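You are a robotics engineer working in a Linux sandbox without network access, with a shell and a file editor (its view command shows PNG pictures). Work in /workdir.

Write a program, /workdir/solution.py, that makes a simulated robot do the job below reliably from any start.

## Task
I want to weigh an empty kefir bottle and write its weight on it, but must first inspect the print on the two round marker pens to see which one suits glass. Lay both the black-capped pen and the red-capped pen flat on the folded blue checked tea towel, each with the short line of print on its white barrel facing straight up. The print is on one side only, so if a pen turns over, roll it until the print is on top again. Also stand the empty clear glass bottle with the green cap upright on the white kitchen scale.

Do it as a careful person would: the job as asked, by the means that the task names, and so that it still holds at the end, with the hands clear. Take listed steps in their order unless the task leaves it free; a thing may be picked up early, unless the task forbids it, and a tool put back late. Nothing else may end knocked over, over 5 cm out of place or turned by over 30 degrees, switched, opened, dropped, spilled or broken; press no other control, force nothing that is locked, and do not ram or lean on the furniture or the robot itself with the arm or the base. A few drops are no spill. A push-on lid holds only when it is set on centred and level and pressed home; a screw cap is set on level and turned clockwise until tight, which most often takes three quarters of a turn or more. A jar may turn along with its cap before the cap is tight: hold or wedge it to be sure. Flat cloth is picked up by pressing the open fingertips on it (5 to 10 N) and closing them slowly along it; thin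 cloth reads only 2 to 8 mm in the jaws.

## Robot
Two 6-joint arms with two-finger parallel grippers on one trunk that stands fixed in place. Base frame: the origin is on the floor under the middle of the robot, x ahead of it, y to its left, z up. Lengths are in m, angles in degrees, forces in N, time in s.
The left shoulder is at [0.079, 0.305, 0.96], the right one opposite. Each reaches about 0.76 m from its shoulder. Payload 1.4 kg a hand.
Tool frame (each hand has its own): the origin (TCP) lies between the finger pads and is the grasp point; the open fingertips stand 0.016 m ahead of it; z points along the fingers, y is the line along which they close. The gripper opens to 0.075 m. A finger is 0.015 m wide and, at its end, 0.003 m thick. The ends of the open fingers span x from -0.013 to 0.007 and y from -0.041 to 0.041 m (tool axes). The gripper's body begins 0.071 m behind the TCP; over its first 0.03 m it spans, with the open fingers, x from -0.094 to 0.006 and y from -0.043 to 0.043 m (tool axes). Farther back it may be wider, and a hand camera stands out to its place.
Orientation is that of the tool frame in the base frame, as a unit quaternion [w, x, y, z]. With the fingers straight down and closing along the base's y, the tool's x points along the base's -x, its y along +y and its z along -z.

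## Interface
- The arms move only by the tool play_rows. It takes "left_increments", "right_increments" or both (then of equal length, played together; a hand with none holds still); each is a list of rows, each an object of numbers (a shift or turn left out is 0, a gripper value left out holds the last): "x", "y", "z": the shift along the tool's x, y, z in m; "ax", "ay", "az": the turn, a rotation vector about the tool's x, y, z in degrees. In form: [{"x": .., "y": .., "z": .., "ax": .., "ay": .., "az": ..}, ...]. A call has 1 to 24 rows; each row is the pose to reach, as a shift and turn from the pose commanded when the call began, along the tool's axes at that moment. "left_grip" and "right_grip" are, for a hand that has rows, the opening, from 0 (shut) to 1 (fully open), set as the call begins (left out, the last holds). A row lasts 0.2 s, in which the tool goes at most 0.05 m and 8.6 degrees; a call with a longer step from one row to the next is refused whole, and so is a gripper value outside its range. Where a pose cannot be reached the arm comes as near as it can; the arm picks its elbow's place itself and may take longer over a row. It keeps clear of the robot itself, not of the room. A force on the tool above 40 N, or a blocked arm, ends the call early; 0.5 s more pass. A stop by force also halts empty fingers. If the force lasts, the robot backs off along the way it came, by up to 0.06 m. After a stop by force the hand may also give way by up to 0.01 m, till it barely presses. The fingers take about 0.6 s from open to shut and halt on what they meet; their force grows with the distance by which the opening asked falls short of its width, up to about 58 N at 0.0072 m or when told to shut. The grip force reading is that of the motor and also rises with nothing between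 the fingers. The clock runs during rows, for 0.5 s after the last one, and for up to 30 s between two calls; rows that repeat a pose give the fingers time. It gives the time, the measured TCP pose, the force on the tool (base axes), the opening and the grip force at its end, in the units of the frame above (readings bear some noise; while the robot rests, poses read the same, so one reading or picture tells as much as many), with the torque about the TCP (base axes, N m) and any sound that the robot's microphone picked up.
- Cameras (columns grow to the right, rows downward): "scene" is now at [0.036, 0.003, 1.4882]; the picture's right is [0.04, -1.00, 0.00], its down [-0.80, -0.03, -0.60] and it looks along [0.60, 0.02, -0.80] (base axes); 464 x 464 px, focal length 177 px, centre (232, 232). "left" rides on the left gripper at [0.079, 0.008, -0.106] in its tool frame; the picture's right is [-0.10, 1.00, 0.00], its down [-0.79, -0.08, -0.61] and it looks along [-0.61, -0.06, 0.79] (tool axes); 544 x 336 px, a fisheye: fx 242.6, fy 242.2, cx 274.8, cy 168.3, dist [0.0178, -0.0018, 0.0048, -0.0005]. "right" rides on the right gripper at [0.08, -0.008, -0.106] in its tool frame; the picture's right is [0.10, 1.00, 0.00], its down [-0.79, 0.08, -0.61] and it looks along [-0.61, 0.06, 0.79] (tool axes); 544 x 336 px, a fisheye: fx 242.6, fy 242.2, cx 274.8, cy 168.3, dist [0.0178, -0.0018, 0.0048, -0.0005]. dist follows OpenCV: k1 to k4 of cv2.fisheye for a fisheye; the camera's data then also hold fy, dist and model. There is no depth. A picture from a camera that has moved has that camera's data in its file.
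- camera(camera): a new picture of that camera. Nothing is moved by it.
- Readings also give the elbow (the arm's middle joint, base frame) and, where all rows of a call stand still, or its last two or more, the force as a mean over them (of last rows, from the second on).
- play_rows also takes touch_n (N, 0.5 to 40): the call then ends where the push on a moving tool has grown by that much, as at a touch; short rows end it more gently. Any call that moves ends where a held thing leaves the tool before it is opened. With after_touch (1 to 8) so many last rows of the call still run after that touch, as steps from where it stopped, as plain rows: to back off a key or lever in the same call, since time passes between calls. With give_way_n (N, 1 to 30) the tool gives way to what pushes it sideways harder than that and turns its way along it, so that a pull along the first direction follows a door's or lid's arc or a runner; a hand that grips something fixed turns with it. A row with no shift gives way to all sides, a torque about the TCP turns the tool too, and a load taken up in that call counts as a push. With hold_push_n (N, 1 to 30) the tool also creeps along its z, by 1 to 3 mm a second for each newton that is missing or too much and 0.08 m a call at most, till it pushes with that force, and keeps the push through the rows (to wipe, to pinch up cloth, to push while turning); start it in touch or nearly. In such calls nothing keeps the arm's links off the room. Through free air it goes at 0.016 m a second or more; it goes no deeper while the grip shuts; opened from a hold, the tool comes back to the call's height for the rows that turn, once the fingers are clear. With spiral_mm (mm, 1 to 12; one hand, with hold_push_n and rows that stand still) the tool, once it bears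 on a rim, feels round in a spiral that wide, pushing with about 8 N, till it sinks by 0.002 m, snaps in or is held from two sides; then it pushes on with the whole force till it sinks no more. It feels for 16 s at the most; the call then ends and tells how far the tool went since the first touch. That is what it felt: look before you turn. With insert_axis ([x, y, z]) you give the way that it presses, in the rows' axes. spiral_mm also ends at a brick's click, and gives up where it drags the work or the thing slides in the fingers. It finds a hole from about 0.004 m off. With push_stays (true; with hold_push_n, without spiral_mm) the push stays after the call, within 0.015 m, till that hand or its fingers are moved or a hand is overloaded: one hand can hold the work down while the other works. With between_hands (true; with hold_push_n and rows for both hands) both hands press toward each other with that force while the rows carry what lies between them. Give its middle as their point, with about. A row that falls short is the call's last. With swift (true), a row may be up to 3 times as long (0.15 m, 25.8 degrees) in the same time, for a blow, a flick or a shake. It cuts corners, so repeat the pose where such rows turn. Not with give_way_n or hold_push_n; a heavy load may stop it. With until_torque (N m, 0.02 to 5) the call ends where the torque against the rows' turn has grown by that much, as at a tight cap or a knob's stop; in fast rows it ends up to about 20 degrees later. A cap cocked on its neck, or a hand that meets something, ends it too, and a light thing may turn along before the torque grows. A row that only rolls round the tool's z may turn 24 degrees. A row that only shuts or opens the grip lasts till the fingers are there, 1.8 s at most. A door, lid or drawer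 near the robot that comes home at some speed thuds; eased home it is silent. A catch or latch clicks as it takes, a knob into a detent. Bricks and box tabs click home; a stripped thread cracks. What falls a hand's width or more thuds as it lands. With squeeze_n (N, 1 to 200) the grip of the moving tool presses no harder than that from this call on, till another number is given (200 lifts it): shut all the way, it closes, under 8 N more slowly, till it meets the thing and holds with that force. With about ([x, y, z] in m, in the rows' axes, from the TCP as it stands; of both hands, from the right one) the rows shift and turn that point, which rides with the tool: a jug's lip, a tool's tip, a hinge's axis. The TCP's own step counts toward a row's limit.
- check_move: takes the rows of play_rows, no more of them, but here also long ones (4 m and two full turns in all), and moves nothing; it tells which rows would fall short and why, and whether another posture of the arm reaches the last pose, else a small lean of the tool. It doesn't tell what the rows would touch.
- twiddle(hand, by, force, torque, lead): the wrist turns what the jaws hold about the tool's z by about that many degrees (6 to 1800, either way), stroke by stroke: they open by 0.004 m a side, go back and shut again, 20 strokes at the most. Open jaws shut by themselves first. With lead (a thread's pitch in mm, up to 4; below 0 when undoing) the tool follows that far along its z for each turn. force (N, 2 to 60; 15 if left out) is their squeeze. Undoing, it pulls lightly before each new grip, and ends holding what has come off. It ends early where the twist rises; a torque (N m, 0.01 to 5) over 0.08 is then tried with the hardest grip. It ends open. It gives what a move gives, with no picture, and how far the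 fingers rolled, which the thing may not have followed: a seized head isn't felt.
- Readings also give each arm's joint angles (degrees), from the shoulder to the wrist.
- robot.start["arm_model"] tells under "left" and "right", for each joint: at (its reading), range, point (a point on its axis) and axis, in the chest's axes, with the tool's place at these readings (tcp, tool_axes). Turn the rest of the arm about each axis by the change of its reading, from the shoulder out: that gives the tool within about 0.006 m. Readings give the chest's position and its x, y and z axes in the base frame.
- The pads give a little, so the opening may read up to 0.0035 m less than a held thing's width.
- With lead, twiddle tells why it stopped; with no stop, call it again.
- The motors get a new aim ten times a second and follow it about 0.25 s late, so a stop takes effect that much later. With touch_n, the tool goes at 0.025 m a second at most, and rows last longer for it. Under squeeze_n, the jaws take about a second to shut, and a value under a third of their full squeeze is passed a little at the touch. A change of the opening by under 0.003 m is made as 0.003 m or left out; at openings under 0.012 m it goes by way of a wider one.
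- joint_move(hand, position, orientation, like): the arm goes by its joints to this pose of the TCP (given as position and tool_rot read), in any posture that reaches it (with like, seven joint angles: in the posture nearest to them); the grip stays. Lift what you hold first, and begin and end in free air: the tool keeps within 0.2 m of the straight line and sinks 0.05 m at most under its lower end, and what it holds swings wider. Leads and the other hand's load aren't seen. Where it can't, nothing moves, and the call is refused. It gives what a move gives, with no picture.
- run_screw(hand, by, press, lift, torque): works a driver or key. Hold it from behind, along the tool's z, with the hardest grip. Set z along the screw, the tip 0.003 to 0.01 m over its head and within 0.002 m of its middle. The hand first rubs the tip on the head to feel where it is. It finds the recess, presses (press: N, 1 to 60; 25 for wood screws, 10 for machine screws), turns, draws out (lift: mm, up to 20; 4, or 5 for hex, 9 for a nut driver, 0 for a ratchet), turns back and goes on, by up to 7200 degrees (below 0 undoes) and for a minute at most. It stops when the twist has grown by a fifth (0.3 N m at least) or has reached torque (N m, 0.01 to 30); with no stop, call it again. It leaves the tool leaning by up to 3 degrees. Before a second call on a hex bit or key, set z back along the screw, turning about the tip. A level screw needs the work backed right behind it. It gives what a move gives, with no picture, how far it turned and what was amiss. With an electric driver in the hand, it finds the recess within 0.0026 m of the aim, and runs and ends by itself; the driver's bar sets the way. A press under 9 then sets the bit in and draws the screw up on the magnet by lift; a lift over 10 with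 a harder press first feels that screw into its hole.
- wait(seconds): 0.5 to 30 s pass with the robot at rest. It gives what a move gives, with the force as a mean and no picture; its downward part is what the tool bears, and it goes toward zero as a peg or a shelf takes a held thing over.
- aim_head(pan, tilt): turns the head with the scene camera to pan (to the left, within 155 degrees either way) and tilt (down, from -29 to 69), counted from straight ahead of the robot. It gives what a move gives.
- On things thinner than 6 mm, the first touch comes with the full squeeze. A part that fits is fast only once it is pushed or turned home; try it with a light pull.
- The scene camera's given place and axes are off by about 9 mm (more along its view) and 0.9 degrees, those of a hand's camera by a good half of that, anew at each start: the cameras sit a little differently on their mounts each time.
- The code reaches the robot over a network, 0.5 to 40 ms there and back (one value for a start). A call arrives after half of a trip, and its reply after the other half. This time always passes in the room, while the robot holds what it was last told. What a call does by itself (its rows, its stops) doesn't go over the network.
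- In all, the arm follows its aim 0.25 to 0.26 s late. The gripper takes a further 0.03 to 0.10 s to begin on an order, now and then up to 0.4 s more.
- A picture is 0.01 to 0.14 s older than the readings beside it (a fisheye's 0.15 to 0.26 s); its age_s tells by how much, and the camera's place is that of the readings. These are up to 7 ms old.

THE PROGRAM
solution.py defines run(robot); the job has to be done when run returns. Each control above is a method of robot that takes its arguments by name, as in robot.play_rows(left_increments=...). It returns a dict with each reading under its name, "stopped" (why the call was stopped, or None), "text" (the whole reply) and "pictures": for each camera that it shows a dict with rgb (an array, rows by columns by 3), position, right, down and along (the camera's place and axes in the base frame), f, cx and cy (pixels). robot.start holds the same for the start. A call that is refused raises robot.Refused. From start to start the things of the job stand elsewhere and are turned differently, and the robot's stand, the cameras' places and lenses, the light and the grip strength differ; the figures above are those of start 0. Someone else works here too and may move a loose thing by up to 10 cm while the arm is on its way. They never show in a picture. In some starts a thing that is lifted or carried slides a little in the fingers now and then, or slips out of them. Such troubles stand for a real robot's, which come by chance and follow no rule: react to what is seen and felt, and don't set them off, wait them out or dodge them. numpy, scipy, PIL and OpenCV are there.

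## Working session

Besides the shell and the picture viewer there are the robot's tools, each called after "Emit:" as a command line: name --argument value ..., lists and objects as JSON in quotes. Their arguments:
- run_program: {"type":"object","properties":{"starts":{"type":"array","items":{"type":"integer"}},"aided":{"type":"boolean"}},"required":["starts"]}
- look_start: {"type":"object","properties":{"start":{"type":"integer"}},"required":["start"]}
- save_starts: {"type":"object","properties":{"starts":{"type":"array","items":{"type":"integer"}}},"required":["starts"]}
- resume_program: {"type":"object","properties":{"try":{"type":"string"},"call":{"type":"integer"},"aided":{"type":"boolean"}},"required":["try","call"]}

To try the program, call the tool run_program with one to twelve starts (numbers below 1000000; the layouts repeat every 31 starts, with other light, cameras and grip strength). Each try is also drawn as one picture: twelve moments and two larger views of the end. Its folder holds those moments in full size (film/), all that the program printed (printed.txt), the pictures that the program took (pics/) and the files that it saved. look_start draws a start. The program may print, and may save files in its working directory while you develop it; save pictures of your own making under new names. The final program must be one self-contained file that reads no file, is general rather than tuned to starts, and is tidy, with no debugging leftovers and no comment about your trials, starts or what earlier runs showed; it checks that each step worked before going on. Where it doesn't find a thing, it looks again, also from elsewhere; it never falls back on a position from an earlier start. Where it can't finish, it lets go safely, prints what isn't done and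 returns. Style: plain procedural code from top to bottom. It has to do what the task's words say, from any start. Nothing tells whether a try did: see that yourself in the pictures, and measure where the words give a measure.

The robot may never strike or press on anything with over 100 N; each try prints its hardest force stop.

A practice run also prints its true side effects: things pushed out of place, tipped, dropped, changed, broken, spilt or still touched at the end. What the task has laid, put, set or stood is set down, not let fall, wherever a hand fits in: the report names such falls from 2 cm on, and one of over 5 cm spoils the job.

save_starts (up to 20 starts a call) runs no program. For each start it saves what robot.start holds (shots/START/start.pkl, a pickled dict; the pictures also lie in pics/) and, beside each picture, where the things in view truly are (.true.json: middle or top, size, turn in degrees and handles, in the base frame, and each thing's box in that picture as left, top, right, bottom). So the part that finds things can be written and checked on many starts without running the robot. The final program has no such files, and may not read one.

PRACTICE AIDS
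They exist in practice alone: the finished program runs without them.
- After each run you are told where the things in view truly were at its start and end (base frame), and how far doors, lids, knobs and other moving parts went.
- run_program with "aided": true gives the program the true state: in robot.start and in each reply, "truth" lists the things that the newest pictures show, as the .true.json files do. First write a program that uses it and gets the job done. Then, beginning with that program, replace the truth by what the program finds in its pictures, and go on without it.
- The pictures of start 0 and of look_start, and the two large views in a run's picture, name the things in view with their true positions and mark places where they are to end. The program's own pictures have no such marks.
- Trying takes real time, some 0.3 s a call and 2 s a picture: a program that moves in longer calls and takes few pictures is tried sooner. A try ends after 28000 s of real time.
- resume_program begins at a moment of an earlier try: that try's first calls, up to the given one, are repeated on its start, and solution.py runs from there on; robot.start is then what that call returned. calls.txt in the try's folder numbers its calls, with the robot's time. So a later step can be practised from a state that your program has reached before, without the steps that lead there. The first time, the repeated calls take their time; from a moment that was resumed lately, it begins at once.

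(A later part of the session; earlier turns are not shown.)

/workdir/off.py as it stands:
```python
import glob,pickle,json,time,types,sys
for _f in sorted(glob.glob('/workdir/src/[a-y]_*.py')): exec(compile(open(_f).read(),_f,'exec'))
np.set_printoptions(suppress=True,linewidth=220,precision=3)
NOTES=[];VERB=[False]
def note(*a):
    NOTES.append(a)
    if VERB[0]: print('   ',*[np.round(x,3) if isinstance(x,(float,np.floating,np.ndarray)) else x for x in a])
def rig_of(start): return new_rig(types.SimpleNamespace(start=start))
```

```bash
cd /workdir && cat src/e_pens.py
```

```text
# ---------------------------------------------------------------- the pens

PEN_OPENING = 0.027
RETREAT = 0.025
MOST_LEAN = 17.0
HIDDEN_ROLL = -144.0
# The barrel rests, and sits in the jaws, on narrow flats that are this many degrees apart.
FLAT = 18.0
# Ways to hold a pen: the hand's heading from the pen's, its tilt and lean, the place on the barrel.
PEN_GRIPS = np.array([(flip, tilt, lean, along) for flip in (0, 180) for tilt in range(-22, 39, 4)
                      for lean in (0, -4, 4, -14, 14, -MOST_LEAN, MOST_LEAN)
                      for along in (0.0, -0.042)], float)


def other_pen(rig, colour):
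    return rig['things'].get(PENS[1 - PENS.index(colour)])


def nearest_flat(angle):
    return FLAT * round(angle / FLAT)


def resting_roll(pen):
    """How far the print lies from the top; 0 for a pen not yet seen from close by."""
    roll = pen.get('roll', 0.0)
    return HIDDEN_ROLL if roll is None else nearest_flat(roll)


def rolling_leans(roll):
    """For each grip, the lean after the print from which straightening up rolls it to the top."""
    return np.clip(roll * np.cos(np.radians(PEN_GRIPS[:, 0])), -MOST_LEAN, MOST_LEAN)


def grip_costs(roll):
    _, tilt, lean, along = PEN_GRIPS.T
    return ((tilt - 8) / 24) ** 2 + ((lean - rolling_leans(roll)) / 7) ** 2 + 0.8 * (along != 0)


def grip_pose(centre, heading, grip):
    """The hand's pose that holds a lying pen by this grip, the fingertips just off the ground."""
    flip, tilt, lean, along = np.moveaxis(grip, -1, 0)
    slant, roll = np.radians(tilt), np.radians(np.abs(lean))
    depth = (PEN_RADIUS - 0.0012 - (PEN_OPENING / 2 + 0.002) * np.sin(roll)) / np.cos(roll)
    down = np.stack([np.sin(slant), 0 * slant, np.cos(slant)], -1)
    in_tool = FINGERTIP - down * (depth - 0.004 * np.abs(np.sin(slant)))[..., None]
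    axes = hand_axes(heading + flip, tilt, lean)
    return centre + along[..., None] * heading_vector(heading) - apply(axes, in_tool), axes


def pose_cost(rig, hand, position, axes):
    """How awkward true poses are: near the end of the arm's reach, or near the bottle."""
    read = as_read(rig, hand, position, axes)
    farther = unit(at_height(position - ARM_BASE[hand], 0.0)) + UP
    cost = np.where(joint_margin(hand, *read) > 3.0, 0.0, np.inf)
    for spare, price in ((0.004, np.inf), (0.012, 2.0), (0.022, 0.7), (0.035, 0.3)):
        reached = joint_margin(hand, read[0] + spare * farther, read[1]) > 0
        cost = cost + np.where(reached, 0.0, price)
    cost = cost + (joints_for(hand, *read)[..., 5] / 110) ** 4
    gap = bottle_gap(rig, hand, position, axes)
    return cost + np.where(gap > 0.008, 4 * ramp(gap, 0.04, 0.008) ** 2, np.inf)


def holding_costs(rig, hand, colour, grips, centres, headings):
    """The cost of holding the pen by each grip (rows) at each lying place (columns)."""
    position, axes = grip_pose(centres[None], headings[None], grips[:, None])
    cost = pose_cost(rig, hand, position, axes)
    for side in (-0.019, 0.019):
        finger = position + apply(axes, FINGERTIP + [0.0, side, 0.0])
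        blocked = ((surface_under(rig, finger) > centres[:, 2])
                   | (distance_to_pen(other_pen(rig, colour), finger) < PEN_RADIUS + 0.002))
        cost = cost + 6.0 * blocked
    return cost


def towel_slots(rig, colour):
    """Places for a pen on the towel: middles, headings and what speaks against each."""
    towel, other = rig['things']['towel'], other_pen(rig, colour)
    alone = other is None or inside_by(towel, other['centre']) < 0
    sidesteps = (-0.023, 0.023) if alone else np.arange(-0.046, 0.047, 0.0115)
    headings, aside = (grid.ravel() for grid in np.meshgrid(np.arange(0.0, 360, 12), sidesteps))
    centres = towel['centre'] + PEN_RADIUS * UP + aside[:, None] * heading_vector(headings + 90)
    points = pen_points(centres, headings)
    margin = inside_by(towel, points).min(-1)
    gap = distance_to_pen(other, points).min(-1)
    cost = (3 * ramp(margin, 0.009, -0.002) + 4 * ramp(gap, 0.044, 0.026) ** 2
            + ramp(np.abs(aside), 0.025, 0.06))
    usable = (margin > -0.002) & (gap > 0.026)
    return centres[usable], headings[usable], cost[usable]


def counter_slots(rig, colour):
    """Free places on the counter between the arms, for passing a pen from hand to hand."""
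    room = free_room(rig, colour)
    x, y, headings = (grid.ravel() for grid in np.meshgrid(
        np.arange(0.36, 0.57, 0.025), np.arange(-0.15, 0.16, 0.025), np.arange(0.0, 360, 30)))
    centres = at_height(np.c_[x, y], COUNTER_Z + PEN_RADIUS)
    spare = map_value(room, pen_points(centres, headings)).min(-1)
    usable = (spare > 0.026) & (map_value(room, centres) > 0.04)
    return centres[usable], headings[usable], 1.5 * ramp(spare[usable], 0.055, 0.026)


def slot_costs(rig, hand, colour, slots):
    """For each grip and slot, the cost of moving the pen there; None if it cannot be gripped."""
    pen = rig['things'][colour]
    roll = resting_roll(pen)
    taking = grip_costs(roll) + holding_costs(rig, hand, colour, PEN_GRIPS, pen['centre'][None],
                                              np.array([pen['heading']]))[:, 0]
    chosen = np.argsort(taking)[:40]
    chosen = chosen[np.isfinite(taking[chosen])]
    if len(chosen) == 0 or len(slots[0]) == 0:
        return None
    way = 3 * flat_distance(slots[0], pen['centre']) + np.abs(wrap(slots[1] - pen['heading'])) / 200
    straightened = PEN_GRIPS - np.outer(rolling_leans(roll), [0, 0, 1, 0])
    laying = holding_costs(rig, hand, colour, straightened[chosen], slots[0], slots[1])
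    return PEN_GRIPS[chosen], taking[chosen, None] + laying + slots[2] + way


def onward_costs(rig, hand, colour, slots):
    """For each slot on the counter, the cost for this hand to take the pen on to the towel."""
    plain = PEN_GRIPS[:, 2] == 0
    centres, headings, against = towel_slots(rig, colour)
    laying = holding_costs(rig, hand, colour, PEN_GRIPS[plain], centres, headings) + against
    taking = holding_costs(rig, hand, colour, PEN_GRIPS[plain], slots[0], slots[1])
    return (taking + (grip_costs(0.0)[plain] + laying.min(1, initial=np.inf))[:, None]).min(0)


def room_left_costs(rig, colour, slots):
    """For each slot on the empty towel, how hard it makes it to lay the second pen beside it."""
    second = PENS[1 - PENS.index(colour)]
    pen = rig['things'].get(second)
    if pen is None or inside_by(rig['things']['towel'], pen['centre']) >= 0:
        return 0.0
    plans = [slot_costs(rig, hand, second, slots) for hand in HANDS]
    direct = np.min([np.full(len(slots[0]), 7.0)] + [plan[1].min(0) for plan in plans if plan], 0)
    points = pen_points(slots[0], slots[1])
    apart = np.array([distance_to_pen({'centre': centre, 'heading': heading}, points).min(-1)
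                      for centre, heading in zip(slots[0], slots[1])]) > 0.04
    return np.where(apart, direct, 7.0).min(1)


def plan_pen_move(rig, colour):
    """The best next move of a pen: onto the towel, or to where the other hand can take it on."""
    best = {'cost': np.inf}
    for goal in ('towel', 'counter'):
        if best['cost'] < 4.0:
            break
        slots = towel_slots(rig, colour) if goal == 'towel' else counter_slots(rig, colour)
        later = room_left_costs(rig, colour, slots) if goal == 'towel' else 0.0
        for hand, partner in (HANDS, HANDS[::-1]):
            options = slot_costs(rig, hand, colour, slots)
            if options is None:
                continue
            grips, costs = options
            if goal == 'counter':
                costs = costs + 2.0 + onward_costs(rig, partner, colour, slots)
            costs = costs + 1.0 * (flat_distance(true_pose(rig, hand)[0],
                                                 rig['things'][colour]['centre']) > 0.15)
            grip, slot = np.unravel_index(np.argmin(costs + later), costs.shape)
            if costs[grip, slot] < best['cost']:
                best = {'cost': costs[grip, slot], 'hand': hand, 'grip': grips[grip], 'goal': goal,
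                        'centre': slots[0][slot], 'heading': slots[1][slot]}
    note('plan', colour, best)  # DEV
    return best if np.isfinite(best['cost']) else None


def inspect_pen(rig, colour, plan):
    """Hovers over a pen and measures it, from a second place too unless its print is on top."""
    hand, pen, seen = plan['hand'], rig['things'][colour], None
    park(rig, HANDS[1 - HANDS.index(hand)])
    position, axes = grip_pose(pen['centre'], pen['heading'], plan['grip'] * [1, 1, 0, 1])
    for height, to_clip_side, back in ((0.05, 0.02, 0.015), (0.06, 0.05, 0.025)):
        above = position + height * UP + to_clip_side * heading_vector(pen['heading'] - 90)
        goal = drawn_back(hand, (above, axes), back)
        for _ in range(6):
            if bottle_gap(rig, hand, *goal) < 0.02:
                goal = drawn_back(hand, goal, 0.015)
        rise(rig, hand, goal[0][2])
        travel(rig, hand, goal, 0.15, FULL_OPENING)
        view = look(rig, hand)
        latest = view['matches'] and see_pen(rig, view, colour, pen['centre'])
        if latest and (seen is None or seen['roll'] is None or resting_roll(latest) == 0):
            seen = latest
        if seen is not None and (resting_roll(seen) == 0 or has_moved(seen, pen)):
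            break
    return seen


def has_moved(pen, before):
    return (flat_distance(pen['centre'], before['centre']) > 0.02
            or abs(wrap(pen['heading'] - before['heading'])) > 10)


def jaw_roll(axes, pen_axis):
    """How far the jaws are leaned about the axis of the pen between them."""
    return np.degrees(np.arcsin(axes[2, 1])) * np.sign(np.cross(pen_axis, axes[:, 1])[2])


def holds_pen(rig, hand):
    return 0.011 < rig['now'][hand + '_opening'] < 0.023


def take_pen(rig, colour, plan):
    """Centres the jaws on the pen and grips it.  Returns its pose in the tool frame, or None."""
    hand, grip, pen = plan['hand'], plan['grip'], rig['things'][colour]
    roll = resting_roll(pen)
    position, axes = grip_pose(pen['centre'], pen['heading'], grip)
    if not move(rig, hand, [(position + 0.024 * UP, axes)], 0.04, 0.045):
        return None
    for height, opening, least_fit in ((0.024, 0.045, 0.7), (0.005, 0.038, 0.45)):
        set_jaws(rig, hand, opening)
        if not settle(rig, hand, (position + height * UP, axes), 0.002, 0.003, 3):
            return None
        seen = measure_pen(rig, look(rig, hand), pen)
        if seen is not None and seen['fitting'] > least_fit:
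            pen = seen
        elif height > 2 * PEN_RADIUS:
            return None
        position, axes = grip_pose(pen['centre'], pen['heading'], grip)
    set_jaws(rig, hand, PEN_OPENING)
    if not settle(rig, hand, (position, axes), 0.0006, 0.0012, 8):
        return None
    set_jaws(rig, hand, 0.0, squeeze_n=40)
    set_jaws(rig, hand, 0.0)
    if not holds_pen(rig, hand):
        return None
    position, axes = true_pose(rig, hand)
    in_plane = np.array([1.0, 0.0, 1.0])
    return {'centre': in_plane * (axes.T @ (pen['centre'] - position)),
            'axis': unit(in_plane * (axes.T @ pen['axis'])),
            'roll': nearest_flat(roll - jaw_roll(axes, pen['axis']))}


def pen_in_hand(rig, hand, view, held):
    """Measures anew where the pen lies in the jaws, in case it has slid."""
    position, axes = true_pose(rig, hand)
    axis = axes @ held['axis']
    frame = np.column_stack([axis, axes[:, 1], np.cross(axis, axes[:, 1])])
    centre, axis, _, fitting = fit_barrel(view, position + axes @ held['centre'], frame,
                                          [0.004, 0.0006, 0.002, 3.0, 0.7, 0.002])
    note('held', axes.T @ (centre - position) * 1e3, held['centre'] * 1e3, 'pitch', np.degrees(axis[2]), np.degrees(frame[2, 0]), 'fit', fitting)  # DEV
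    if fitting < 0.4:
        return held
    return dict(held, centre=axes.T @ (centre - position), axis=axes.T @ axis)


def laying_pose(rig, hand, held, centre, heading):
    """The hand's pose that lays the held pen flat, its print as far up as can be, and that roll."""
    axes = true_pose(rig, hand)[1]
    axis = axes @ held['axis']
    roll = held['roll'] + jaw_roll(axes, axis)
    level = turn(1, np.degrees(np.arcsin(axis[2]))) @ turn(2, -heading_of(axis)) @ axes
    corners = FINGERTIP + [(x, y, 0.0) for x in (-0.004, 0.004) for y in (-0.011, 0.011)]
    best_cost, best = np.inf, None
    for lean in np.arange(-FLAT, FLAT + 1):
        laid = held['roll'] + lean
        axes = turn(2, heading) @ turn(0, laid - roll) @ level
        digging = max(0.0, -PEN_RADIUS - ((corners - held['centre']) @ axes[2]).min())
        position = centre - axes @ held['centre'] + digging * UP
        margin = min(joint_margin(hand, *as_read(rig, hand, position - back * axes[:, 2], axes))
                     for back in (0.0, RETREAT))
        cost = (abs(nearest_flat(laid)) + 3 * (laid - nearest_flat(laid)) ** 2
                + (digging / 0.0006) ** 2 + 20 * max(0.0, 2.0 - margin))
        if cost < best_cost:
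            best_cost, best = cost, (position, axes, laid)
    note('laying', roll, best_cost, 'lean', np.degrees(np.arcsin(best[1][2, 1])))  # DEV
    return best


def pen_route(rig, centre, heading, plan):
    """Middles and headings on the way to the slot, and how far it bends to get past the bottle."""
    bottle, share = rig['things']['bottle'], np.linspace(0.0, 1.0, 13)
    headings = heading + share * wrap(plan['heading'] - heading)
    for bend in (0.0, 0.02, 0.04, 0.07):
        centres = centre + np.outer(share, plan['centre'] - centre)
        centres[:, 0] -= bend * (1 - np.abs(2 * share - 1))
        if bottle is None:
            break
        gaps = flat_distance(pen_points(centres, headings), bottle['foot']).min(-1) - BOTTLE_RADIUS
        if gaps.min() > min(gaps[0], gaps[-1], 0.025) - 0.003:
            break
    note('pen route', bend)  # DEV
    return centres, headings, bend


def carry_pen(rig, colour, plan, held):
    """Carries the held pen low to above its slot.  Returns the hand's view there, or None."""
    hand = plan['hand']
    position, axes = true_pose(rig, hand)
    centre, heading = position + axes @ held['centre'], heading_of(axes @ held['axis'])
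    centres, headings, bend = pen_route(rig, centre, heading, plan)
    crosses = distance_to_pen(other_pen(rig, colour), pen_points(centres, headings)).min() < 0.028
    z = COUNTER_Z + PEN_RADIUS + (0.046 if crosses else 0.034)
    if not nudge(rig, hand, (position + (z - centre[2] + 0.004) * UP, axes), 0.05):
        return None
    for stop in (len(centres) // 2, -1) if bend else (-1,):
        turned = turn(2, headings[stop] - heading) @ axes
        above = at_height(centres[stop], z) - turned @ held['centre']
        if not travel(rig, hand, (above, turned), 0.07):
            return None
    view = look(rig, hand)
    return view if holds_pen(rig, hand) else None


def renew_slot(rig, colour, plan, view):
    """Looks whether the towel is still where it was; if not, picks a new slot and returns True."""
    before = rig['things']['towel']
    scene = look(rig, 'scene')
    towel = find_slab([view, scene], 'towel', before['centre'], 0.14)
    if towel is None or flat_distance(towel['centre'], before['centre']) < 0.008:
        return False
    rig['things']['towel'] = towel
    centres, headings, against = towel_slots(rig, colour)
    costs = holding_costs(rig, plan['hand'], colour, plan['grip'][None], centres, headings)[0]
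    slot = np.argmin(costs + against + np.abs(wrap(headings - plan['heading'])) / 100)
    plan.update(centre=centres[slot], heading=headings[slot])
    return True


def set_pen_down(rig, colour, plan, held):
    """Lays the held pen in its slot, opens the jaws a little and draws back along the fingers."""
    hand = plan['hand']
    position, axes, roll = laying_pose(rig, hand, held, plan['centre'], plan['heading'])
    rolling = abs(axes[2, 1] - true_pose(rig, hand)[1][2, 1]) > 0.15
    if not move(rig, hand, [(position + (0.014 if rolling else 0.008) * UP, axes)], 0.03):
        return False
    if rolling:
        # The arm's error changes with the lean, so it is measured anew.
        look(rig, hand)
    if not (settle(rig, hand, (position - 0.001 * UP, axes), 0.004, 0.001, 3)
            and holds_pen(rig, hand)):
        return False
    dev_look(rig, hand, 'down')  # DEV
    set_jaws(rig, hand, 0.025)
    set_jaws(rig, hand, 0.032 if abs(axes[2, 1]) < 0.15 else 0.025)
    rig['things'][colour] = {'centre': plan['centre'], 'heading': plan['heading'], 'roll': roll}
    position, axes = true_pose(rig, hand)
    return move(rig, hand, [(position - (RETREAT + 0.015) * axes[:, 2], axes)], 0.04)


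def move_pen(rig, colour, plan):
    """Takes the pen, lays it in its slot and lets go.  Returns False if anything went amiss."""
    held = take_pen(rig, colour, plan)
    if held is None:
        return False
    for _ in range(3):
        view = carry_pen(rig, colour, plan, held)
        if view is None:
            return False
        if plan['goal'] != 'towel' or not renew_slot(rig, colour, plan, view):
            break
    return set_pen_down(rig, colour, plan, pen_in_hand(rig, plan['hand'], view, held))


def let_go_of_pen(rig, hand):
    """Lowers a pen that is still held to what lies below it, and opens the jaws."""
    if holds_pen(rig, hand):
        position, axes = true_pose(rig, hand)
        tip = position + axes @ FINGERTIP
        move(rig, hand, [(position - (tip[2] - surface_under(rig, tip) - 0.002) * UP, axes)], 0.03)
    set_jaws(rig, hand, 0.034)


def pen_lies_right(rig, pen):
    margin = inside_by(rig['things']['towel'], pen_points(pen['centre'], pen['heading'])).min()
    return resting_roll(pen) == 0 and margin > -0.004 and abs(pen['axis'][2]) < 0.07


def lay_pen(rig, colour):
    """Moves and rolls a pen until a close look shows it on the towel with its print on top."""
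    things, misses = rig['things'], 0
    rig['error'].update(rig['usual_error'])
    while rig['tries_left'][colour] and misses < 5 and search(rig, 'towel') and search(rig, colour):
        rig['tries_left'][colour] -= 1
        before, plan = things[colour], plan_pen_move(rig, colour)
        pen = plan and inspect_pen(rig, colour, plan)
        if pen is None:
            misses += 1
            overview(rig)
            if things[colour] is not None and not has_moved(things[colour], before):
                search_with_hands(rig, colour)
            continue
        things[colour] = pen
        if pen_lies_right(rig, pen):
            rig['done'].add(colour)
            return
        if has_moved(pen, before) or np.sign(resting_roll(pen)) != np.sign(resting_roll(before)):
            continue
        rig['done'].clear()
        if not move_pen(rig, colour, plan):
            let_go_of_pen(rig, plan['hand'])
            overview(rig)
```

```bash
cd /workdir && cat src/d_survey.py src/f_bottle.py src/z_run.py; ls runs/023_start351; cat tt.py
```

```text
# ---------------------------------------------------------------- keeping track of the things

def surface_under(rig, points):
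    """The height of the counter, the towel or the scale at these places."""
    z = np.full(points.shape[:-1], COUNTER_Z)
    for kind in ('towel', 'scale'):
        slab = rig['things'].get(kind)
        if slab is not None:
            z = np.where(inside_by(slab, points) > 0, slab['centre'][2], z)
    return z


def distance_to_pen(pen, points):
    if pen is None:
        return np.ones(points.shape[:-1])
    axis = heading_vector(pen['heading'])
    along = np.clip((points[..., :2] - pen['centre'][:2]) @ axis[:2], -PEN_HALF, PEN_HALF)
    return flat_distance(points, pen['centre'] + along[..., None] * axis)


def distance_to_bowl(rig, points):
    bowl = rig['things'].get('bowl')
    return np.ones(points.shape[:-1]) if bowl is None else flat_distance(points, bowl) - BOWL_RADIUS


def free_room(rig, moved):
    """For each cell of the map, how far around it the counter is bare but for the moved thing."""
    things = rig['things']
    free = rig['bare'] > 0
    if moved in PENS:
        free |= distance_to_pen(things[moved], MAP_XY) < 0.028
        if things['bottle'] is not None:
            free &= flat_distance(MAP_XY, things['bottle']['foot']) > BOTTLE_RADIUS + 0.01
    free &= (surface_under(rig, MAP_XY) == COUNTER_Z) & (distance_to_bowl(rig, MAP_XY) > 0)
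    return CELL * cv2.distanceTransform(free.astype(np.uint8), cv2.DIST_L2, 5)


def find_pen(rig, view, colour, near=np.array([0.55, 0.0]), reach=0.6):
    """The rough place of a pen, on whatever it lies."""
    pen = spot_pen(view, colour, float(surface_under(rig, near)) + PEN_RADIUS, near, reach)
    if pen is not None:
        z = float(surface_under(rig, pen['centre'])) + PEN_RADIUS
        if abs(z - pen['centre'][2]) > 0.002:
            pen = spot_pen(view, colour, z, pen['centre'], 0.05)
    return pen


def measure_pen(rig, view, pen, size_spread=0.003):
    """The exact pose of a pen in a close view, with the roll of its print."""
    ground = surface_under(rig, pen_points(pen['centre'], pen['heading']))
    level = np.ptp(ground) < 0.002
    spread = [0.006, 0.004, 0.0008 if level else 0.01, 0.5 if level else 10.0, 4.0, size_spread]
    frame = turn(2, pen['heading'])
    centre, axis, stretch, fitting = fit_barrel(view, pen['centre'], frame, spread)
    roll = print_roll(view, centre, axis)
    note('pen', centre, heading_of(axis), 'pitch', np.degrees(axis[2]), 'stretch', stretch, 'fit', fitting, 'roll', roll)  # DEV
    if fitting < 0.45:
        return None
    return {'centre': centre, 'heading': float(heading_of(axis)), 'axis': axis, 'stretch': stretch,
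            'fitting': fitting, 'roll': roll}


def see_pen(rig, view, colour, near, size_spread=0.003):
    pen = find_pen(rig, view, colour, near, 0.125)
    return pen and measure_pen(rig, view, align_pen(view, colour, pen), size_spread)


def find_standing_bottle(rig, view):
    """The bottle from its cap: a green patch of the right size, with nothing white around it."""
    white = colour_classes(view['image'])['white']
    best_cost, bottle = 0.8, None
    for blob in green_blobs(view, 0.6):
        for floor in (COUNTER_Z + SCALE_HEIGHT, COUNTER_Z):
            drop, slope = floor + CAP_HEIGHT - view['place'][2], blob['ray'][2]
            distance = drop / slope if max(drop, slope) < -0.1 else blob['distance']
            cap = view['place'] + distance * blob['ray']
            if surface_under(rig, cap) > COUNTER_Z:
                break
        ring = cap + 0.04 * heading_vector(np.arange(0, 360, 20)) @ view['axes'].T
        cost = (2.5 * abs(np.log(blob['distance'] / distance))
                + 15 * abs(cap[2] - floor - CAP_HEIGHT)
                + 0.4 * sample(white, project(view, ring[None])).mean()
                + 6 * max(0.0, abs(cap[1] - 0.06) - 0.37) + 5 * max(0.0, cap[0] - 0.85))
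        note('cap', cap, cost)  # DEV
        if cost < best_cost:
            best_cost, bottle = cost, {'foot': at_height(cap, floor)}
    return bottle


def find_thing(rig, view, name):
    if name in PENS:
        return find_pen(rig, view, name)
    return find_standing_bottle(rig, view) if name == 'bottle' else find_slab([view], name)


def overview(rig):
    """Parks both hands and finds everything anew in the head camera's picture."""
    for hand in HANDS:
        park(rig, hand)
    view = look(rig, 'scene')
    things, before = rig['things'], dict(rig['things'])
    for name in ('towel', 'scale', 'bottle') + PENS:
        things[name] = find_thing(rig, view, name)
    for colour in rig['done'] & set(PENS):
        pen = things[colour]
        if pen is None or flat_distance(pen['centre'], before[colour]['centre']) > 0.01:
            rig['done'].discard(colour)
    bowl = find_bowl(view)
    things['bowl'] = before.get('bowl') if bowl is None else bowl
    image, seen = from_above(view, COUNTER_Z)
    granite = colour_classes(blur(image, 2.0))['granite'] * seen
    rig['bare'] = morph(granite > 0.3, cv2.MORPH_CLOSE, 5)


def viewing_pose(hand, place, short=0.05, height=0.085):
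    """A pose from which the hand's camera looks down on a place."""
    out = at_height(place - ARM_BASE[hand], 0.0)
    distance = np.clip(np.linalg.norm(out) - short, 0.36, 0.5)
    return (at_height(ARM_BASE[hand] + distance * unit(out), COUNTER_Z + height),
            hand_axes(heading_of(out), np.interp(distance, [0.4, 0.5], [10.0, 22.0])))


def search_with_hands(rig, name):
    """Looks for a thing from several places with the hands' cameras, until one shows it."""
    for hand in HANDS:
        for inward in (0.35, 0.1, -0.15):
            toward = np.array([0.48, -inward * OUTWARD[hand], 0.0])
            pose = viewing_pose(hand, ARM_BASE[hand] + toward, 0.13, 0.12)
            if name == 'bottle':
                pose = (pose[0], hand_axes(heading_of(toward), 45.0))
            if bottle_gap(rig, hand, *pose) < 0.02:
                continue
            travel(rig, hand, pose, opening=FULL_OPENING)
            found = find_thing(rig, look(rig, hand), name)
            park(rig, hand)
            if found is not None:
                rig['things'][name] = found
                return


def search(rig, name):
    """Looks for a missing thing again, from the head and then from the hands.  True if found."""
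    if rig['things'][name] is None:
        overview(rig)
    if rig['things'][name] is None:
        search_with_hands(rig, name)
    return rig['things'][name] is not None


def calibrate(rig):
    """Makes the map and finds how the three cameras truly sit.  Returns False if it cannot."""
    for hand in HANDS:
        park(rig, hand)
    overhead = still_picture(rig, 'scene')
    balance_colours(rig, 'scene', overhead)
    scene = make_view(rig, 'scene', overhead)
    rig['map'] = speckles(scene, 0.5)[0]
    overview(rig)
    views, pens = {}, {}
    for hand, colour in (('left', 'red'), ('right', 'black')):
        places = [ARM_BASE[hand] + [0.48, -inward * OUTWARD[hand], 0.0] for inward in (0.2, -0.1)]
        if rig['things'][colour] is not None:
            places.insert(0, rig['things'][colour]['centre'])
        for place in places:
            travel(rig, hand, viewing_pose(hand, place), opening=FULL_OPENING)
            picture = still_picture(rig, hand)
            balance_colours(rig, hand, picture)
            if calibrate_mount(rig, hand, picture):
                view = locate_hand(rig, hand, make_view(rig, hand, picture))
                if view['matches'] is not None:
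                    views[hand], pens[hand] = view, (colour, place, rig['now'])
                    break
        else:
            return False
        park(rig, hand)
    level_head_camera(rig, list(views.values()))
    place, axes = rig['mount']['scene']
    rig['map'] = speckles(dict(scene, axes=axes), 0.5)[0]
    sizes = []
    for hand, (colour, near, readings) in pens.items():
        view = views[hand] = locate_hand(dict(rig, now=readings), hand, views[hand])
        pen = see_pen(rig, view, colour, near, 0.03)
        if pen is not None:
            sizes.append(pen['stretch'])
    # Pens that seem too small tell that the head camera sits higher, mostly back along its view.
    higher = (place[2] - COUNTER_Z) * (1 / np.mean(sizes or [1.0]) - 1)
    place = place + higher * (0.3 * UP + 0.7 * axes[:, 2] / axes[2, 2])
    rig['mount']['scene'] = (place, axes)
    rig['map'] = speckles(dict(scene, place=place, axes=axes), 0.5)[0]
    for hand, (_, _, readings) in pens.items():
        locate_hand(dict(rig, now=readings), hand, views[hand])
    rig['usual_error'] = dict(rig['error'])
    return True



# ---------------------------------------------------------------- the bottle

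# Ways to hold the bottle: the hand's tilt, and the x and z of the cap in the tool frame.
CAP_SEATS = ((-0.014, -0.011), (-0.012, -0.005), (-0.008, 0.0), (-0.004, 0.004))
BOTTLE_GRIPS = np.array([(tilt, x, z) for tilt in (75, 82, 90, 98, 106, 113) for x, z in CAP_SEATS])
LOW_LIFT = 0.038
MOST_SAG = 0.09


def cap_pose(hand, foot, grip):
    """The hand's pose that holds the bottle by its cap, reaching straight out from the base."""
    axes = hand_axes(heading_of(foot - ARM_BASE[hand]), grip[0])
    return foot + CAP_HEIGHT * UP - apply(axes, np.array([grip[1], 0.0, grip[2]])), axes


def cap_cost(rig, hand, feet, grip):
    """How awkward it is to hold the bottle at these places and to draw back from them."""
    position, axes = cap_pose(hand, feet, grip)
    camera = position + apply(axes, HAND_BALLS[-1, :3])
    over_bowl = distance_to_bowl(rig, camera) < 0.06
    cost = 3.0 * over_bowl * ramp(camera[..., 2] - COUNTER_Z, 0.1, 0.085)
    position, axes = as_read(rig, hand, position, axes)
    out = unit(at_height(position - ARM_BASE[hand], 0.0))
    for spare, price in ((-0.02, np.inf), (-0.008, 6.0), (-0.004, 2.0), (0.0, 2.0), (0.005, 1.0),
                         (0.012, 0.6), (0.025, 0.3), (-0.08, 2.0)):
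        cost = cost + np.where(joint_margin(hand, position + spare * out, axes) > 0, 0.0, price)
    return cost


def plan_bottle_move(rig, hand_on_its_way=None):
    """The best next move of the bottle: onto the scale, or to where the other hand can take it."""
    foot, scale = rig['things']['bottle']['foot'], rig['things']['scale']
    offsets = 0.01 * np.mgrid[-2:3, -2:3, :1].reshape(3, -1).T @ turn(2, scale['heading']).T
    on_pan = scale['pan'] + offsets
    spots = at_height(MAP_XY[::10, ::10].reshape(-1, 2), COUNTER_Z)
    spots = spots[(map_value(free_room(rig, 'bottle'), spots) > BOTTLE_RADIUS + 0.02)
                  & np.all([flat_distance(spots, ARM_BASE[hand]) < 0.7 for hand in HANDS], 0)]
    goals = np.r_[on_pan, spots]
    against = np.r_[(np.linalg.norm(offsets, axis=1) / 0.025) ** 2,
                    6 + 9 * flat_distance(spots, foot)]
    best = {'cost': np.inf}
    for hand in HANDS:
        for grip in BOTTLE_GRIPS:
            costs = (cap_cost(rig, hand, foot, grip) + cap_cost(rig, hand, goals, grip) + against
                     + ((grip[0] - 90) / 25) ** 2 + ((grip[2] + 0.011) / 0.011) ** 2
                     + flat_distance(goals, ARM_BASE[hand]) - 7.0 * (hand == hand_on_its_way))
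            if costs.min() < best['cost']:
                best = {'cost': costs.min(), 'hand': hand, 'grip': grip,
                        'goal': goals[costs.argmin()]}
    note('plan bottle', best)  # DEV
    return best if np.isfinite(best['cost']) else None


def bottle_route(rig, start, goal):
    """A corner by which to carry the bottle past the bowl and the pens, and how high to lift it."""
    corners = (start + goal) / 2 + 0.015 * np.mgrid[-10:5, -10:11, :1].reshape(3, -1).T
    share = np.linspace(0.0, 1.0, 15)[:, None, None]
    points = np.r_[start + share * (corners - start), corners + share * (goal - corners)]
    to_bowl = distance_to_bowl(rig, points) - BOTTLE_RADIUS
    pens = [rig['things'][colour] for colour in PENS]
    to_pens = np.min([distance_to_pen(pen, points) for pen in pens], 0) - BOTTLE_RADIUS
    cost = (flat_distance(corners, start) + flat_distance(corners, goal)
            + np.maximum(corners[:, 0] - max(start[0], goal[0]), 0.0) * 10
            + ramp(to_bowl.min(0), 0.035, -0.01) ** 2 + (ramp(to_bowl, 0.035, -0.01) ** 2).mean(0)
            + 0.2 * ramp(to_pens.min(0), 0.025, -0.01) ** 2)
    best = cost.argmin()
    lift = LOW_LIFT if to_pens[:, best].min() > 0.012 else LOW_LIFT + 0.014
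    return corners[best], lift if to_bowl[2:, best].min() > 0.003 else BOWL_HEIGHT + 0.02


def holds_bottle(rig, hand):
    return 0.028 < rig['now'][hand + '_opening'] < 0.042


def take_bottle(rig, plan):
    """Closes in on the cap by sight and grips it.  Returns False if it is not where it was."""
    hand, foot = plan['hand'], rig['things']['bottle']['foot']
    cap = foot + CAP_HEIGHT * UP
    for back, speed, reach in ((0.16, 0.15, 0.05), (0.08, 0.06, 0.025), (0.035, 0.05, 0.018)):
        goal = drawn_back(hand, cap_pose(hand, foot, plan['grip']), back)
        if not travel(rig, hand, goal, speed, FULL_OPENING):
            return False
        seen = see_cap(look(rig, hand), cap, reach)
        if seen is None:
            return False
        shift, twist = rig['error'][hand]
        rig['error'][hand] = (shift + cap - seen, twist)
        renewed = plan_bottle_move(rig, hand)
        if renewed is None or renewed['hand'] != hand:
            return False
        plan.update(renewed)
    goal = cap_pose(hand, foot, plan['grip'])
    if not (move(rig, hand, [goal], 0.04, 0.06) and settle(rig, hand, goal, 0.001, 0.002, 5)):
        return False
    position, axes = true_pose(rig, hand)
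    note('cap in tool', axes.T @ (cap - position) * 1e3, plan['grip'])  # DEV
    if (cap - position) @ axes[:, 2] > FINGERTIP[2] - 0.006:
        return False
    set_jaws(rig, hand, 0.0, squeeze_n=50)
    set_jaws(rig, hand, 0.0)
    note('gripped', rig['now'][hand + '_opening'], rig['now'][hand + '_finger_force'])  # DEV
    # What the arm's error cannot explain is put down to the bottle having been moved.
    shift, twist = rig['error'][hand]
    excess = at_height(shift - rig['usual_error'][hand][0], 0.0)
    note('excess', excess)  # DEV
    excess -= np.clip(excess, -0.02, 0.02)
    rig['error'][hand], rig['things']['bottle'] = (shift - excess, twist), {'foot': foot - excess}
    return holds_bottle(rig, hand)


def sag_of(rig, hand):
    return rig['aim'][hand][0][2] - read_pose(rig, hand)[0][2]


def bear_bottle(rig, hand, goal, speed):
    """Takes the held bottle toward a pose.  Returns False if it has left the hand."""
    shift, twist = lag_of(rig, hand)
    if not nudge(rig, hand, goal, speed, MOST_SAG) and holds_bottle(rig, hand):
        # A stop sets the command back to the measured pose, from which the arm would sag anew.
        position, axes = read_pose(rig, hand)
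        borne = within_limits(hand, position + axes @ shift, axes @ from_rotvec(twist))
        play(rig, hand, [borne, borne], swift=True)
    return holds_bottle(rig, hand)


def change_height(rig, hand, goal, step):
    """Takes the held bottle up or down by at most one step, keeping it upright and in place."""
    z = true_pose(rig, hand)[0][2]
    note('height', (z - goal[0][2]) * 1e3, 'sag', sag_of(rig, hand) * 1e3, to_rotvec(true_pose(rig, hand)[1].T @ goal[1]))  # DEV
    place = at_height(goal[0], np.clip(goal[0][2], z - step, z + step))
    return bear_bottle(rig, hand, (place, goal[1]), 0.03)


def held_foot(rig, plan):
    """The place on the ground below the held bottle."""
    position, axes = true_pose(rig, plan['hand'])
    cap = position + axes @ [plan['grip'][1], 0.0, plan['grip'][2]]
    return at_height(cap, surface_under(rig, cap))


def carry_bottle(rig, plan):
    """Lifts the held bottle a little and carries it upright.  True if it got to above its goal."""
    hand, places = plan['hand'], [held_foot(rig, plan)]
    corner, lift = bottle_route(rig, places[0], plan['goal'])
    note('route', places[0], corner, plan['goal'], lift)  # DEV
    if lift > LOW_LIFT:
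        rig['done'].clear()
    for end in (corner, plan['goal']):
        count = int(np.ceil(flat_distance(places[-1], end) / 0.06))
        places += list(np.linspace(places[-1], end, count + 1)[1:])
    for number, place in enumerate(places):
        position, axes = cap_pose(hand, at_height(place, COUNTER_Z + lift), plan['grip'])
        surplus = np.clip(true_pose(rig, hand)[0][2] - position[2], 0.0, 0.01)
        if number and not bear_bottle(rig, hand, (position + surplus * UP, axes), 0.04):
            return False
        for _ in range(12):
            if true_pose(rig, hand)[0][2] > position[2] - 0.005:
                break
            if not change_height(rig, hand, (position, axes), 0.015):
                return False
        dev_look(rig, hand, 'carry')  # DEV
        if np.linalg.norm(true_pose(rig, hand)[0] - position - 0.01 * UP) > 0.03:
            return False
    return True


def scale_has_moved(rig):
    """Looks from the head whether the scale is still where it was, and notes it if not."""
    before, view = rig['things']['scale'], look(rig, 'scene')
    image, seen = from_above(view, before['centre'][2], 0.3)
    bared = colour_classes(blur(image, 1.5))['granite'] * seen
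    note('bared', bared[inside_by(before, MAP_XY) > 0].mean(), seen[inside_by(before, MAP_XY) > 0].mean())  # DEV
    if bared[inside_by(before, MAP_XY) > 0].mean() < 0.08:
        return False
    rig['things']['scale'] = find_slab([view], 'scale', before['centre'], 0.12, 0.2) or before
    return flat_distance(rig['things']['scale']['centre'], before['centre']) > 0.015


def set_bottle_down(rig, hand, foot, grip):
    """Lowers the held bottle in small steps until the arm no longer sags under its weight."""
    goal = cap_pose(hand, foot - 0.025 * UP, grip)
    for _ in range(30):
        if sag_of(rig, hand) < -0.003 or not change_height(rig, hand, goal, 0.007):
            break


def leave_bottle(rig, hand):
    """Opens the jaws gently and draws the hand back from the cap."""
    for opening in (0.042, FULL_OPENING):
        set_jaws(rig, hand, max(opening, rig['now'][hand + '_opening']))
    position, axes = drawn_back(hand, true_pose(rig, hand), 0.09)
    move(rig, hand, [(position + 0.02 * UP, axes)])


def move_bottle(rig, plan):
    """Takes the bottle to its goal, or sets it down where the way there ends, and lets go."""
    hand = plan['hand']
    if take_bottle(rig, plan):
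        arrived = carry_bottle(rig, plan)
        if arrived and plan['goal'][2] > COUNTER_Z and scale_has_moved(rig):
            plan['goal'] = rig['things']['scale']['centre']
            arrived = carry_bottle(rig, plan)
        if holds_bottle(rig, hand):
            foot = plan['goal'] if arrived else held_foot(rig, plan)
            set_bottle_down(rig, hand, foot, plan['grip'])
            dev_look(rig, hand, 'down')  # DEV
    leave_bottle(rig, hand)


def stand_bottle(rig):
    """Moves the bottle until the head camera shows it upright on the scale's pan."""
    things = rig['things']
    rig['done'].discard('bottle')
    overview(rig)
    for _ in range(6):
        if not (search(rig, 'scale') and search(rig, 'bottle')):
            return
        if flat_distance(things['bottle']['foot'], things['scale']['pan']) < 0.04:
            rig['done'].add('bottle')
            return
        rig['error'].update(rig['usual_error'])
        plan = plan_bottle_move(rig)
        if plan is None:
            return
        move_bottle(rig, plan)
        overview(rig)


# ---------------------------------------------------------------- the job

JOBS = {'black': 'the black-capped pen does not lie on the towel with its print up',
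        'red': 'the red-capped pen does not lie on the towel with its print up',
        'bottle': 'the bottle does not stand on the scale'}


def run(robot):
    rig = new_rig(robot)
    if calibrate(rig):
        # Whatever a later move may have disturbed counts as not done until it is seen again.
        for _ in range(3):
            for colour in 2 * PENS:
                if colour not in rig['done']:
                    overview(rig)
                    lay_pen(rig, colour)
            stand_bottle(rig)
            if rig['done'] == set(JOBS):
                break
    else:
        print('The cameras could not be matched to each other.')
    for hand in HANDS:
        park(rig, hand)
    for name, failure in JOBS.items():
        if name not in rig['done']:
            print('Not done, as far as the cameras show:', failure)
calls.txt
film
film.png
log.pkl
notes.txt
pics
printed.txt
solution.py
from off import *
L=pickle.load(open(f'runs/{sys.argv[1]}/log.pkl','rb'));h=sys.argv[2];a,b=int(sys.argv[3]),int(sys.argv[4]);k_=int(sys.argv[5])
N={}
for l in open(f'runs/{sys.argv[1]}/notes.txt'):
    w=l.split()
    if w[2] in('held','laying','settle'): N.setdefault(int(w[0]),[]).append(' '.join(w[2:7] if w[2]=='settle' else w[2:]))
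for i,(n,k,r) in enumerate(L):
    if n=='play_rows' and a<=i<=b and h+'_increments' in k:
        p,R=read_pose({'now':r},h);T=[t for t in r.get('truth',[]) if t['name']=='marker pen'];t=T[min(k_,len(T)-1)]
        print(i,np.round(p*1e3,1),'lean %.1f'%np.degrees(np.arcsin(R[2,1])),r[h+'_opening'],t['centre'],t['yaw'],'t',t['tilt'],*N.get(i,[]))
```

```bash
cd /workdir && python3 tt.py 023_start351 left 120 150 1; python3 tt.py 023_start351 right 138 180 1 | head -50
```

```text
120 [457.2 100.9 929.3] lean -17.4 0.027 [0.456, 0.095, 0.919] 167.0 t 0 settle -0.1255 [0.561 0.2738 1.679]
121 [456.3 101.4 930.1] lean -17.3 0.027 [0.456, 0.095, 0.919] 167.0 t 0 settle -0.1711 [1.461 -0.2262 0.8787]
122 [457.6 101.7 929.9] lean -17.3 0.0155 [0.456, 0.095, 0.919] 167.0 t 1
123 [457.6 101.7 929.9] lean -17.3 0.0155 [0.456, 0.095, 0.919] 167.0 t 1
124 [456.8 102.3 966.3] lean -17.2 0.0155 [0.456, 0.096, 0.956] 167.0 t 1
125 [353.3 150.4 963.7] lean -17.1 0.0155 [0.356, 0.147, 0.954] -150.0 t 1
128 [350.8 145.1 943.2] lean 1.4 0.0155 [0.352, 0.144, 0.931] -150.0 t 17
131 [353.9 144.9 934.9] lean 1.8 0.0155 [0.355, 0.144, 0.923] -150.0 t 18 settle 1.577 [-1.874 0.6999 -4.254]
132 [352.8 145.4 931. ] lean 2.2 0.0155 [0.354, 0.145, 0.919] -150.0 t 18 settle 0.5656 [-0.7739 0.1999 -0.3544]
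134 [352.8 145.6 930.5] lean 2.3 0.0257 [0.38, 0.254, 0.058] -22.0 t 95
135 [353.1 145.5 929.4] lean 2.3 0.0316 [0.364, 0.238, 0.01] -4.0 t 36
136 [343.9 142.4 962.7] lean 3.1 0.0316 [0.364, 0.238, 0.01] -4.0 t 36
137 [343.4 142.8 993.4] lean 3.1 0.0316 [0.364, 0.238, 0.01] -4.0 t 36
138 [ 240.   516.7 1049.3] lean 2.6 0.0316 [0.364, 0.238, 0.01] -4.0 t 36
139 [310.7  20.6 990.2] lean 3.0 0.075 [0.364, 0.238, 0.01] -4.0 t 36
140 [328.5 143.1 980.9] lean 0.9 0.075 [0.364, 0.238, 0.01] -4.0 t 36
143 [328.8 142.  989.5] lean 0.8 0.075 [0.364, 0.238, 0.01] -4.0 t 36
144 [311.7 161.9 994.3] lean 1.4 0.075 [0.364, 0.238, 0.01] -4.0 t 36
147 [ 241.2 -524.5 1054.6] lean 0.8 0.075 [0.364, 0.238, 0.01] -4.0 t 36
164 [ 442.5  -25.1 1040.5] lean 0.8 0.075 [0.364, 0.238, 0.01] -4.0 t 36
167 [ 239.2 -527.3 1050.5] lean 0.3 0.075 [0.364, 0.238, 0.01] -4.0 t 36
168 [ 404.2 -234.  1032. ] lean 0.2 0.075 [0.364, 0.238, 0.01] -4.0 t 36
171 [ 235.7 -526.4 1048.7] lean -0.3 0.075 [0.364, 0.238, 0.01] -4.0 t 36
172 [ 405.3 -417.2 1031.2] lean -0.0 0.075 [0.364, 0.238, 0.01] -4.0 t 36
175 [ 237.5 -528.2 1048. ] lean -0.9 0.075 [0.364, 0.238, 0.01] -4.0 t 36
178 [ 553.4 -142.1  996.6] lean 0.7 0.075 [0.364, 0.238, 0.01] -4.0 t 36
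```

```bash
cd /workdir && grep -n "plan" runs/023_start351/notes.txt | head -20; ls runs/023_start351/pics | head -80; cat runs/023_start351/printed.txt | tail -20
```

```text
49:18 44.0 plan black cost=3.155 hand=right grip=[0.0000 34 4 0.0000] goal=towel centre=[0.5758 -0.1115 0.9352] heading=0.0000
57:21 53.6 plan black cost=2.206 hand=right grip=[0.0000 38 -17 0.0000] goal=towel centre=[0.5758 -0.1115 0.9352] heading=0.0000
94:53 97.5 plan black cost=1.503 hand=right grip=[0.0000 34 4 0.0000] goal=towel centre=[0.5758 -0.1115 0.9352] heading=0.0000
109:60 106.4 plan black cost=1.489 hand=right grip=[0.0000 34 17 0.0000] goal=towel centre=[0.5758 -0.1115 0.9352] heading=0.0000
153:95 152.2 plan black cost=1.503 hand=right grip=[0.0000 34 4 0.0000] goal=towel centre=[0.5758 -0.1115 0.9352] heading=0.0000
173:102 164.0 plan red cost=5.931 hand=left grip=[180 18 0.0000 0.0000] goal=counter centre=[0.36 0.15 0.9187] heading=210
181:105 174.2 plan red cost=4.792 hand=left grip=[180 14 -17 0.0000] goal=counter centre=[0.36 0.15 0.9187] heading=210
218:136 214.8 plan red cost=4.226 hand=right grip=[180 38 -17 0.0000] goal=towel centre=[0.5751 -0.06362 0.9352] heading=180
292:177 317.0 plan black cost=2.597 hand=right grip=[0.0000 38 0.0000 0.0000] goal=towel centre=[0.5751 -0.1096 0.9352] heading=0.0000
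000_left.json
000_left.png
000_right.json
000_right.png
000_scene.json
000_scene.png
008_scene.json
008_scene.png
010_scene.json
010_scene.png
014_left.json
014_left.png
020_right.json
020_right.png
024_scene.json
024_scene.png
028_right.json
028_right.png
032_right.json
032_right.png
037_right.json
037_right.png
043_right.json
043_right.png
053_right.json
053_right.png
055_scene.json
055_scene.png
059_right.json
059_right.png
063_right.json
063_right.png
072_right.json
072_right.png
075_right.json
075_right.png
079_right.json
079_right.png
083_right.json
083_right.png
089_right.json
089_right.png
093_right.json
093_right.png
102_right.json
102_right.png
105_scene.json
105_scene.png
108_right.json
108_right.png
113_right.json
113_right.png
121_right.json
121_right.png
125_scene.json
125_scene.png
129_left.json
129_left.png
132_left.json
132_left.png
138_left.json
138_left.png
142_left.json
142_left.png
153_left.json
153_left.png
157_left.json
157_left.png
160_left.json
160_left.png
170_right.json
170_right.png
175_right.json
175_right.png
178_scene.json
178_scene.png
180_scene.json
180_scene.png
183_left.json
183_left.png
{'black'}
```

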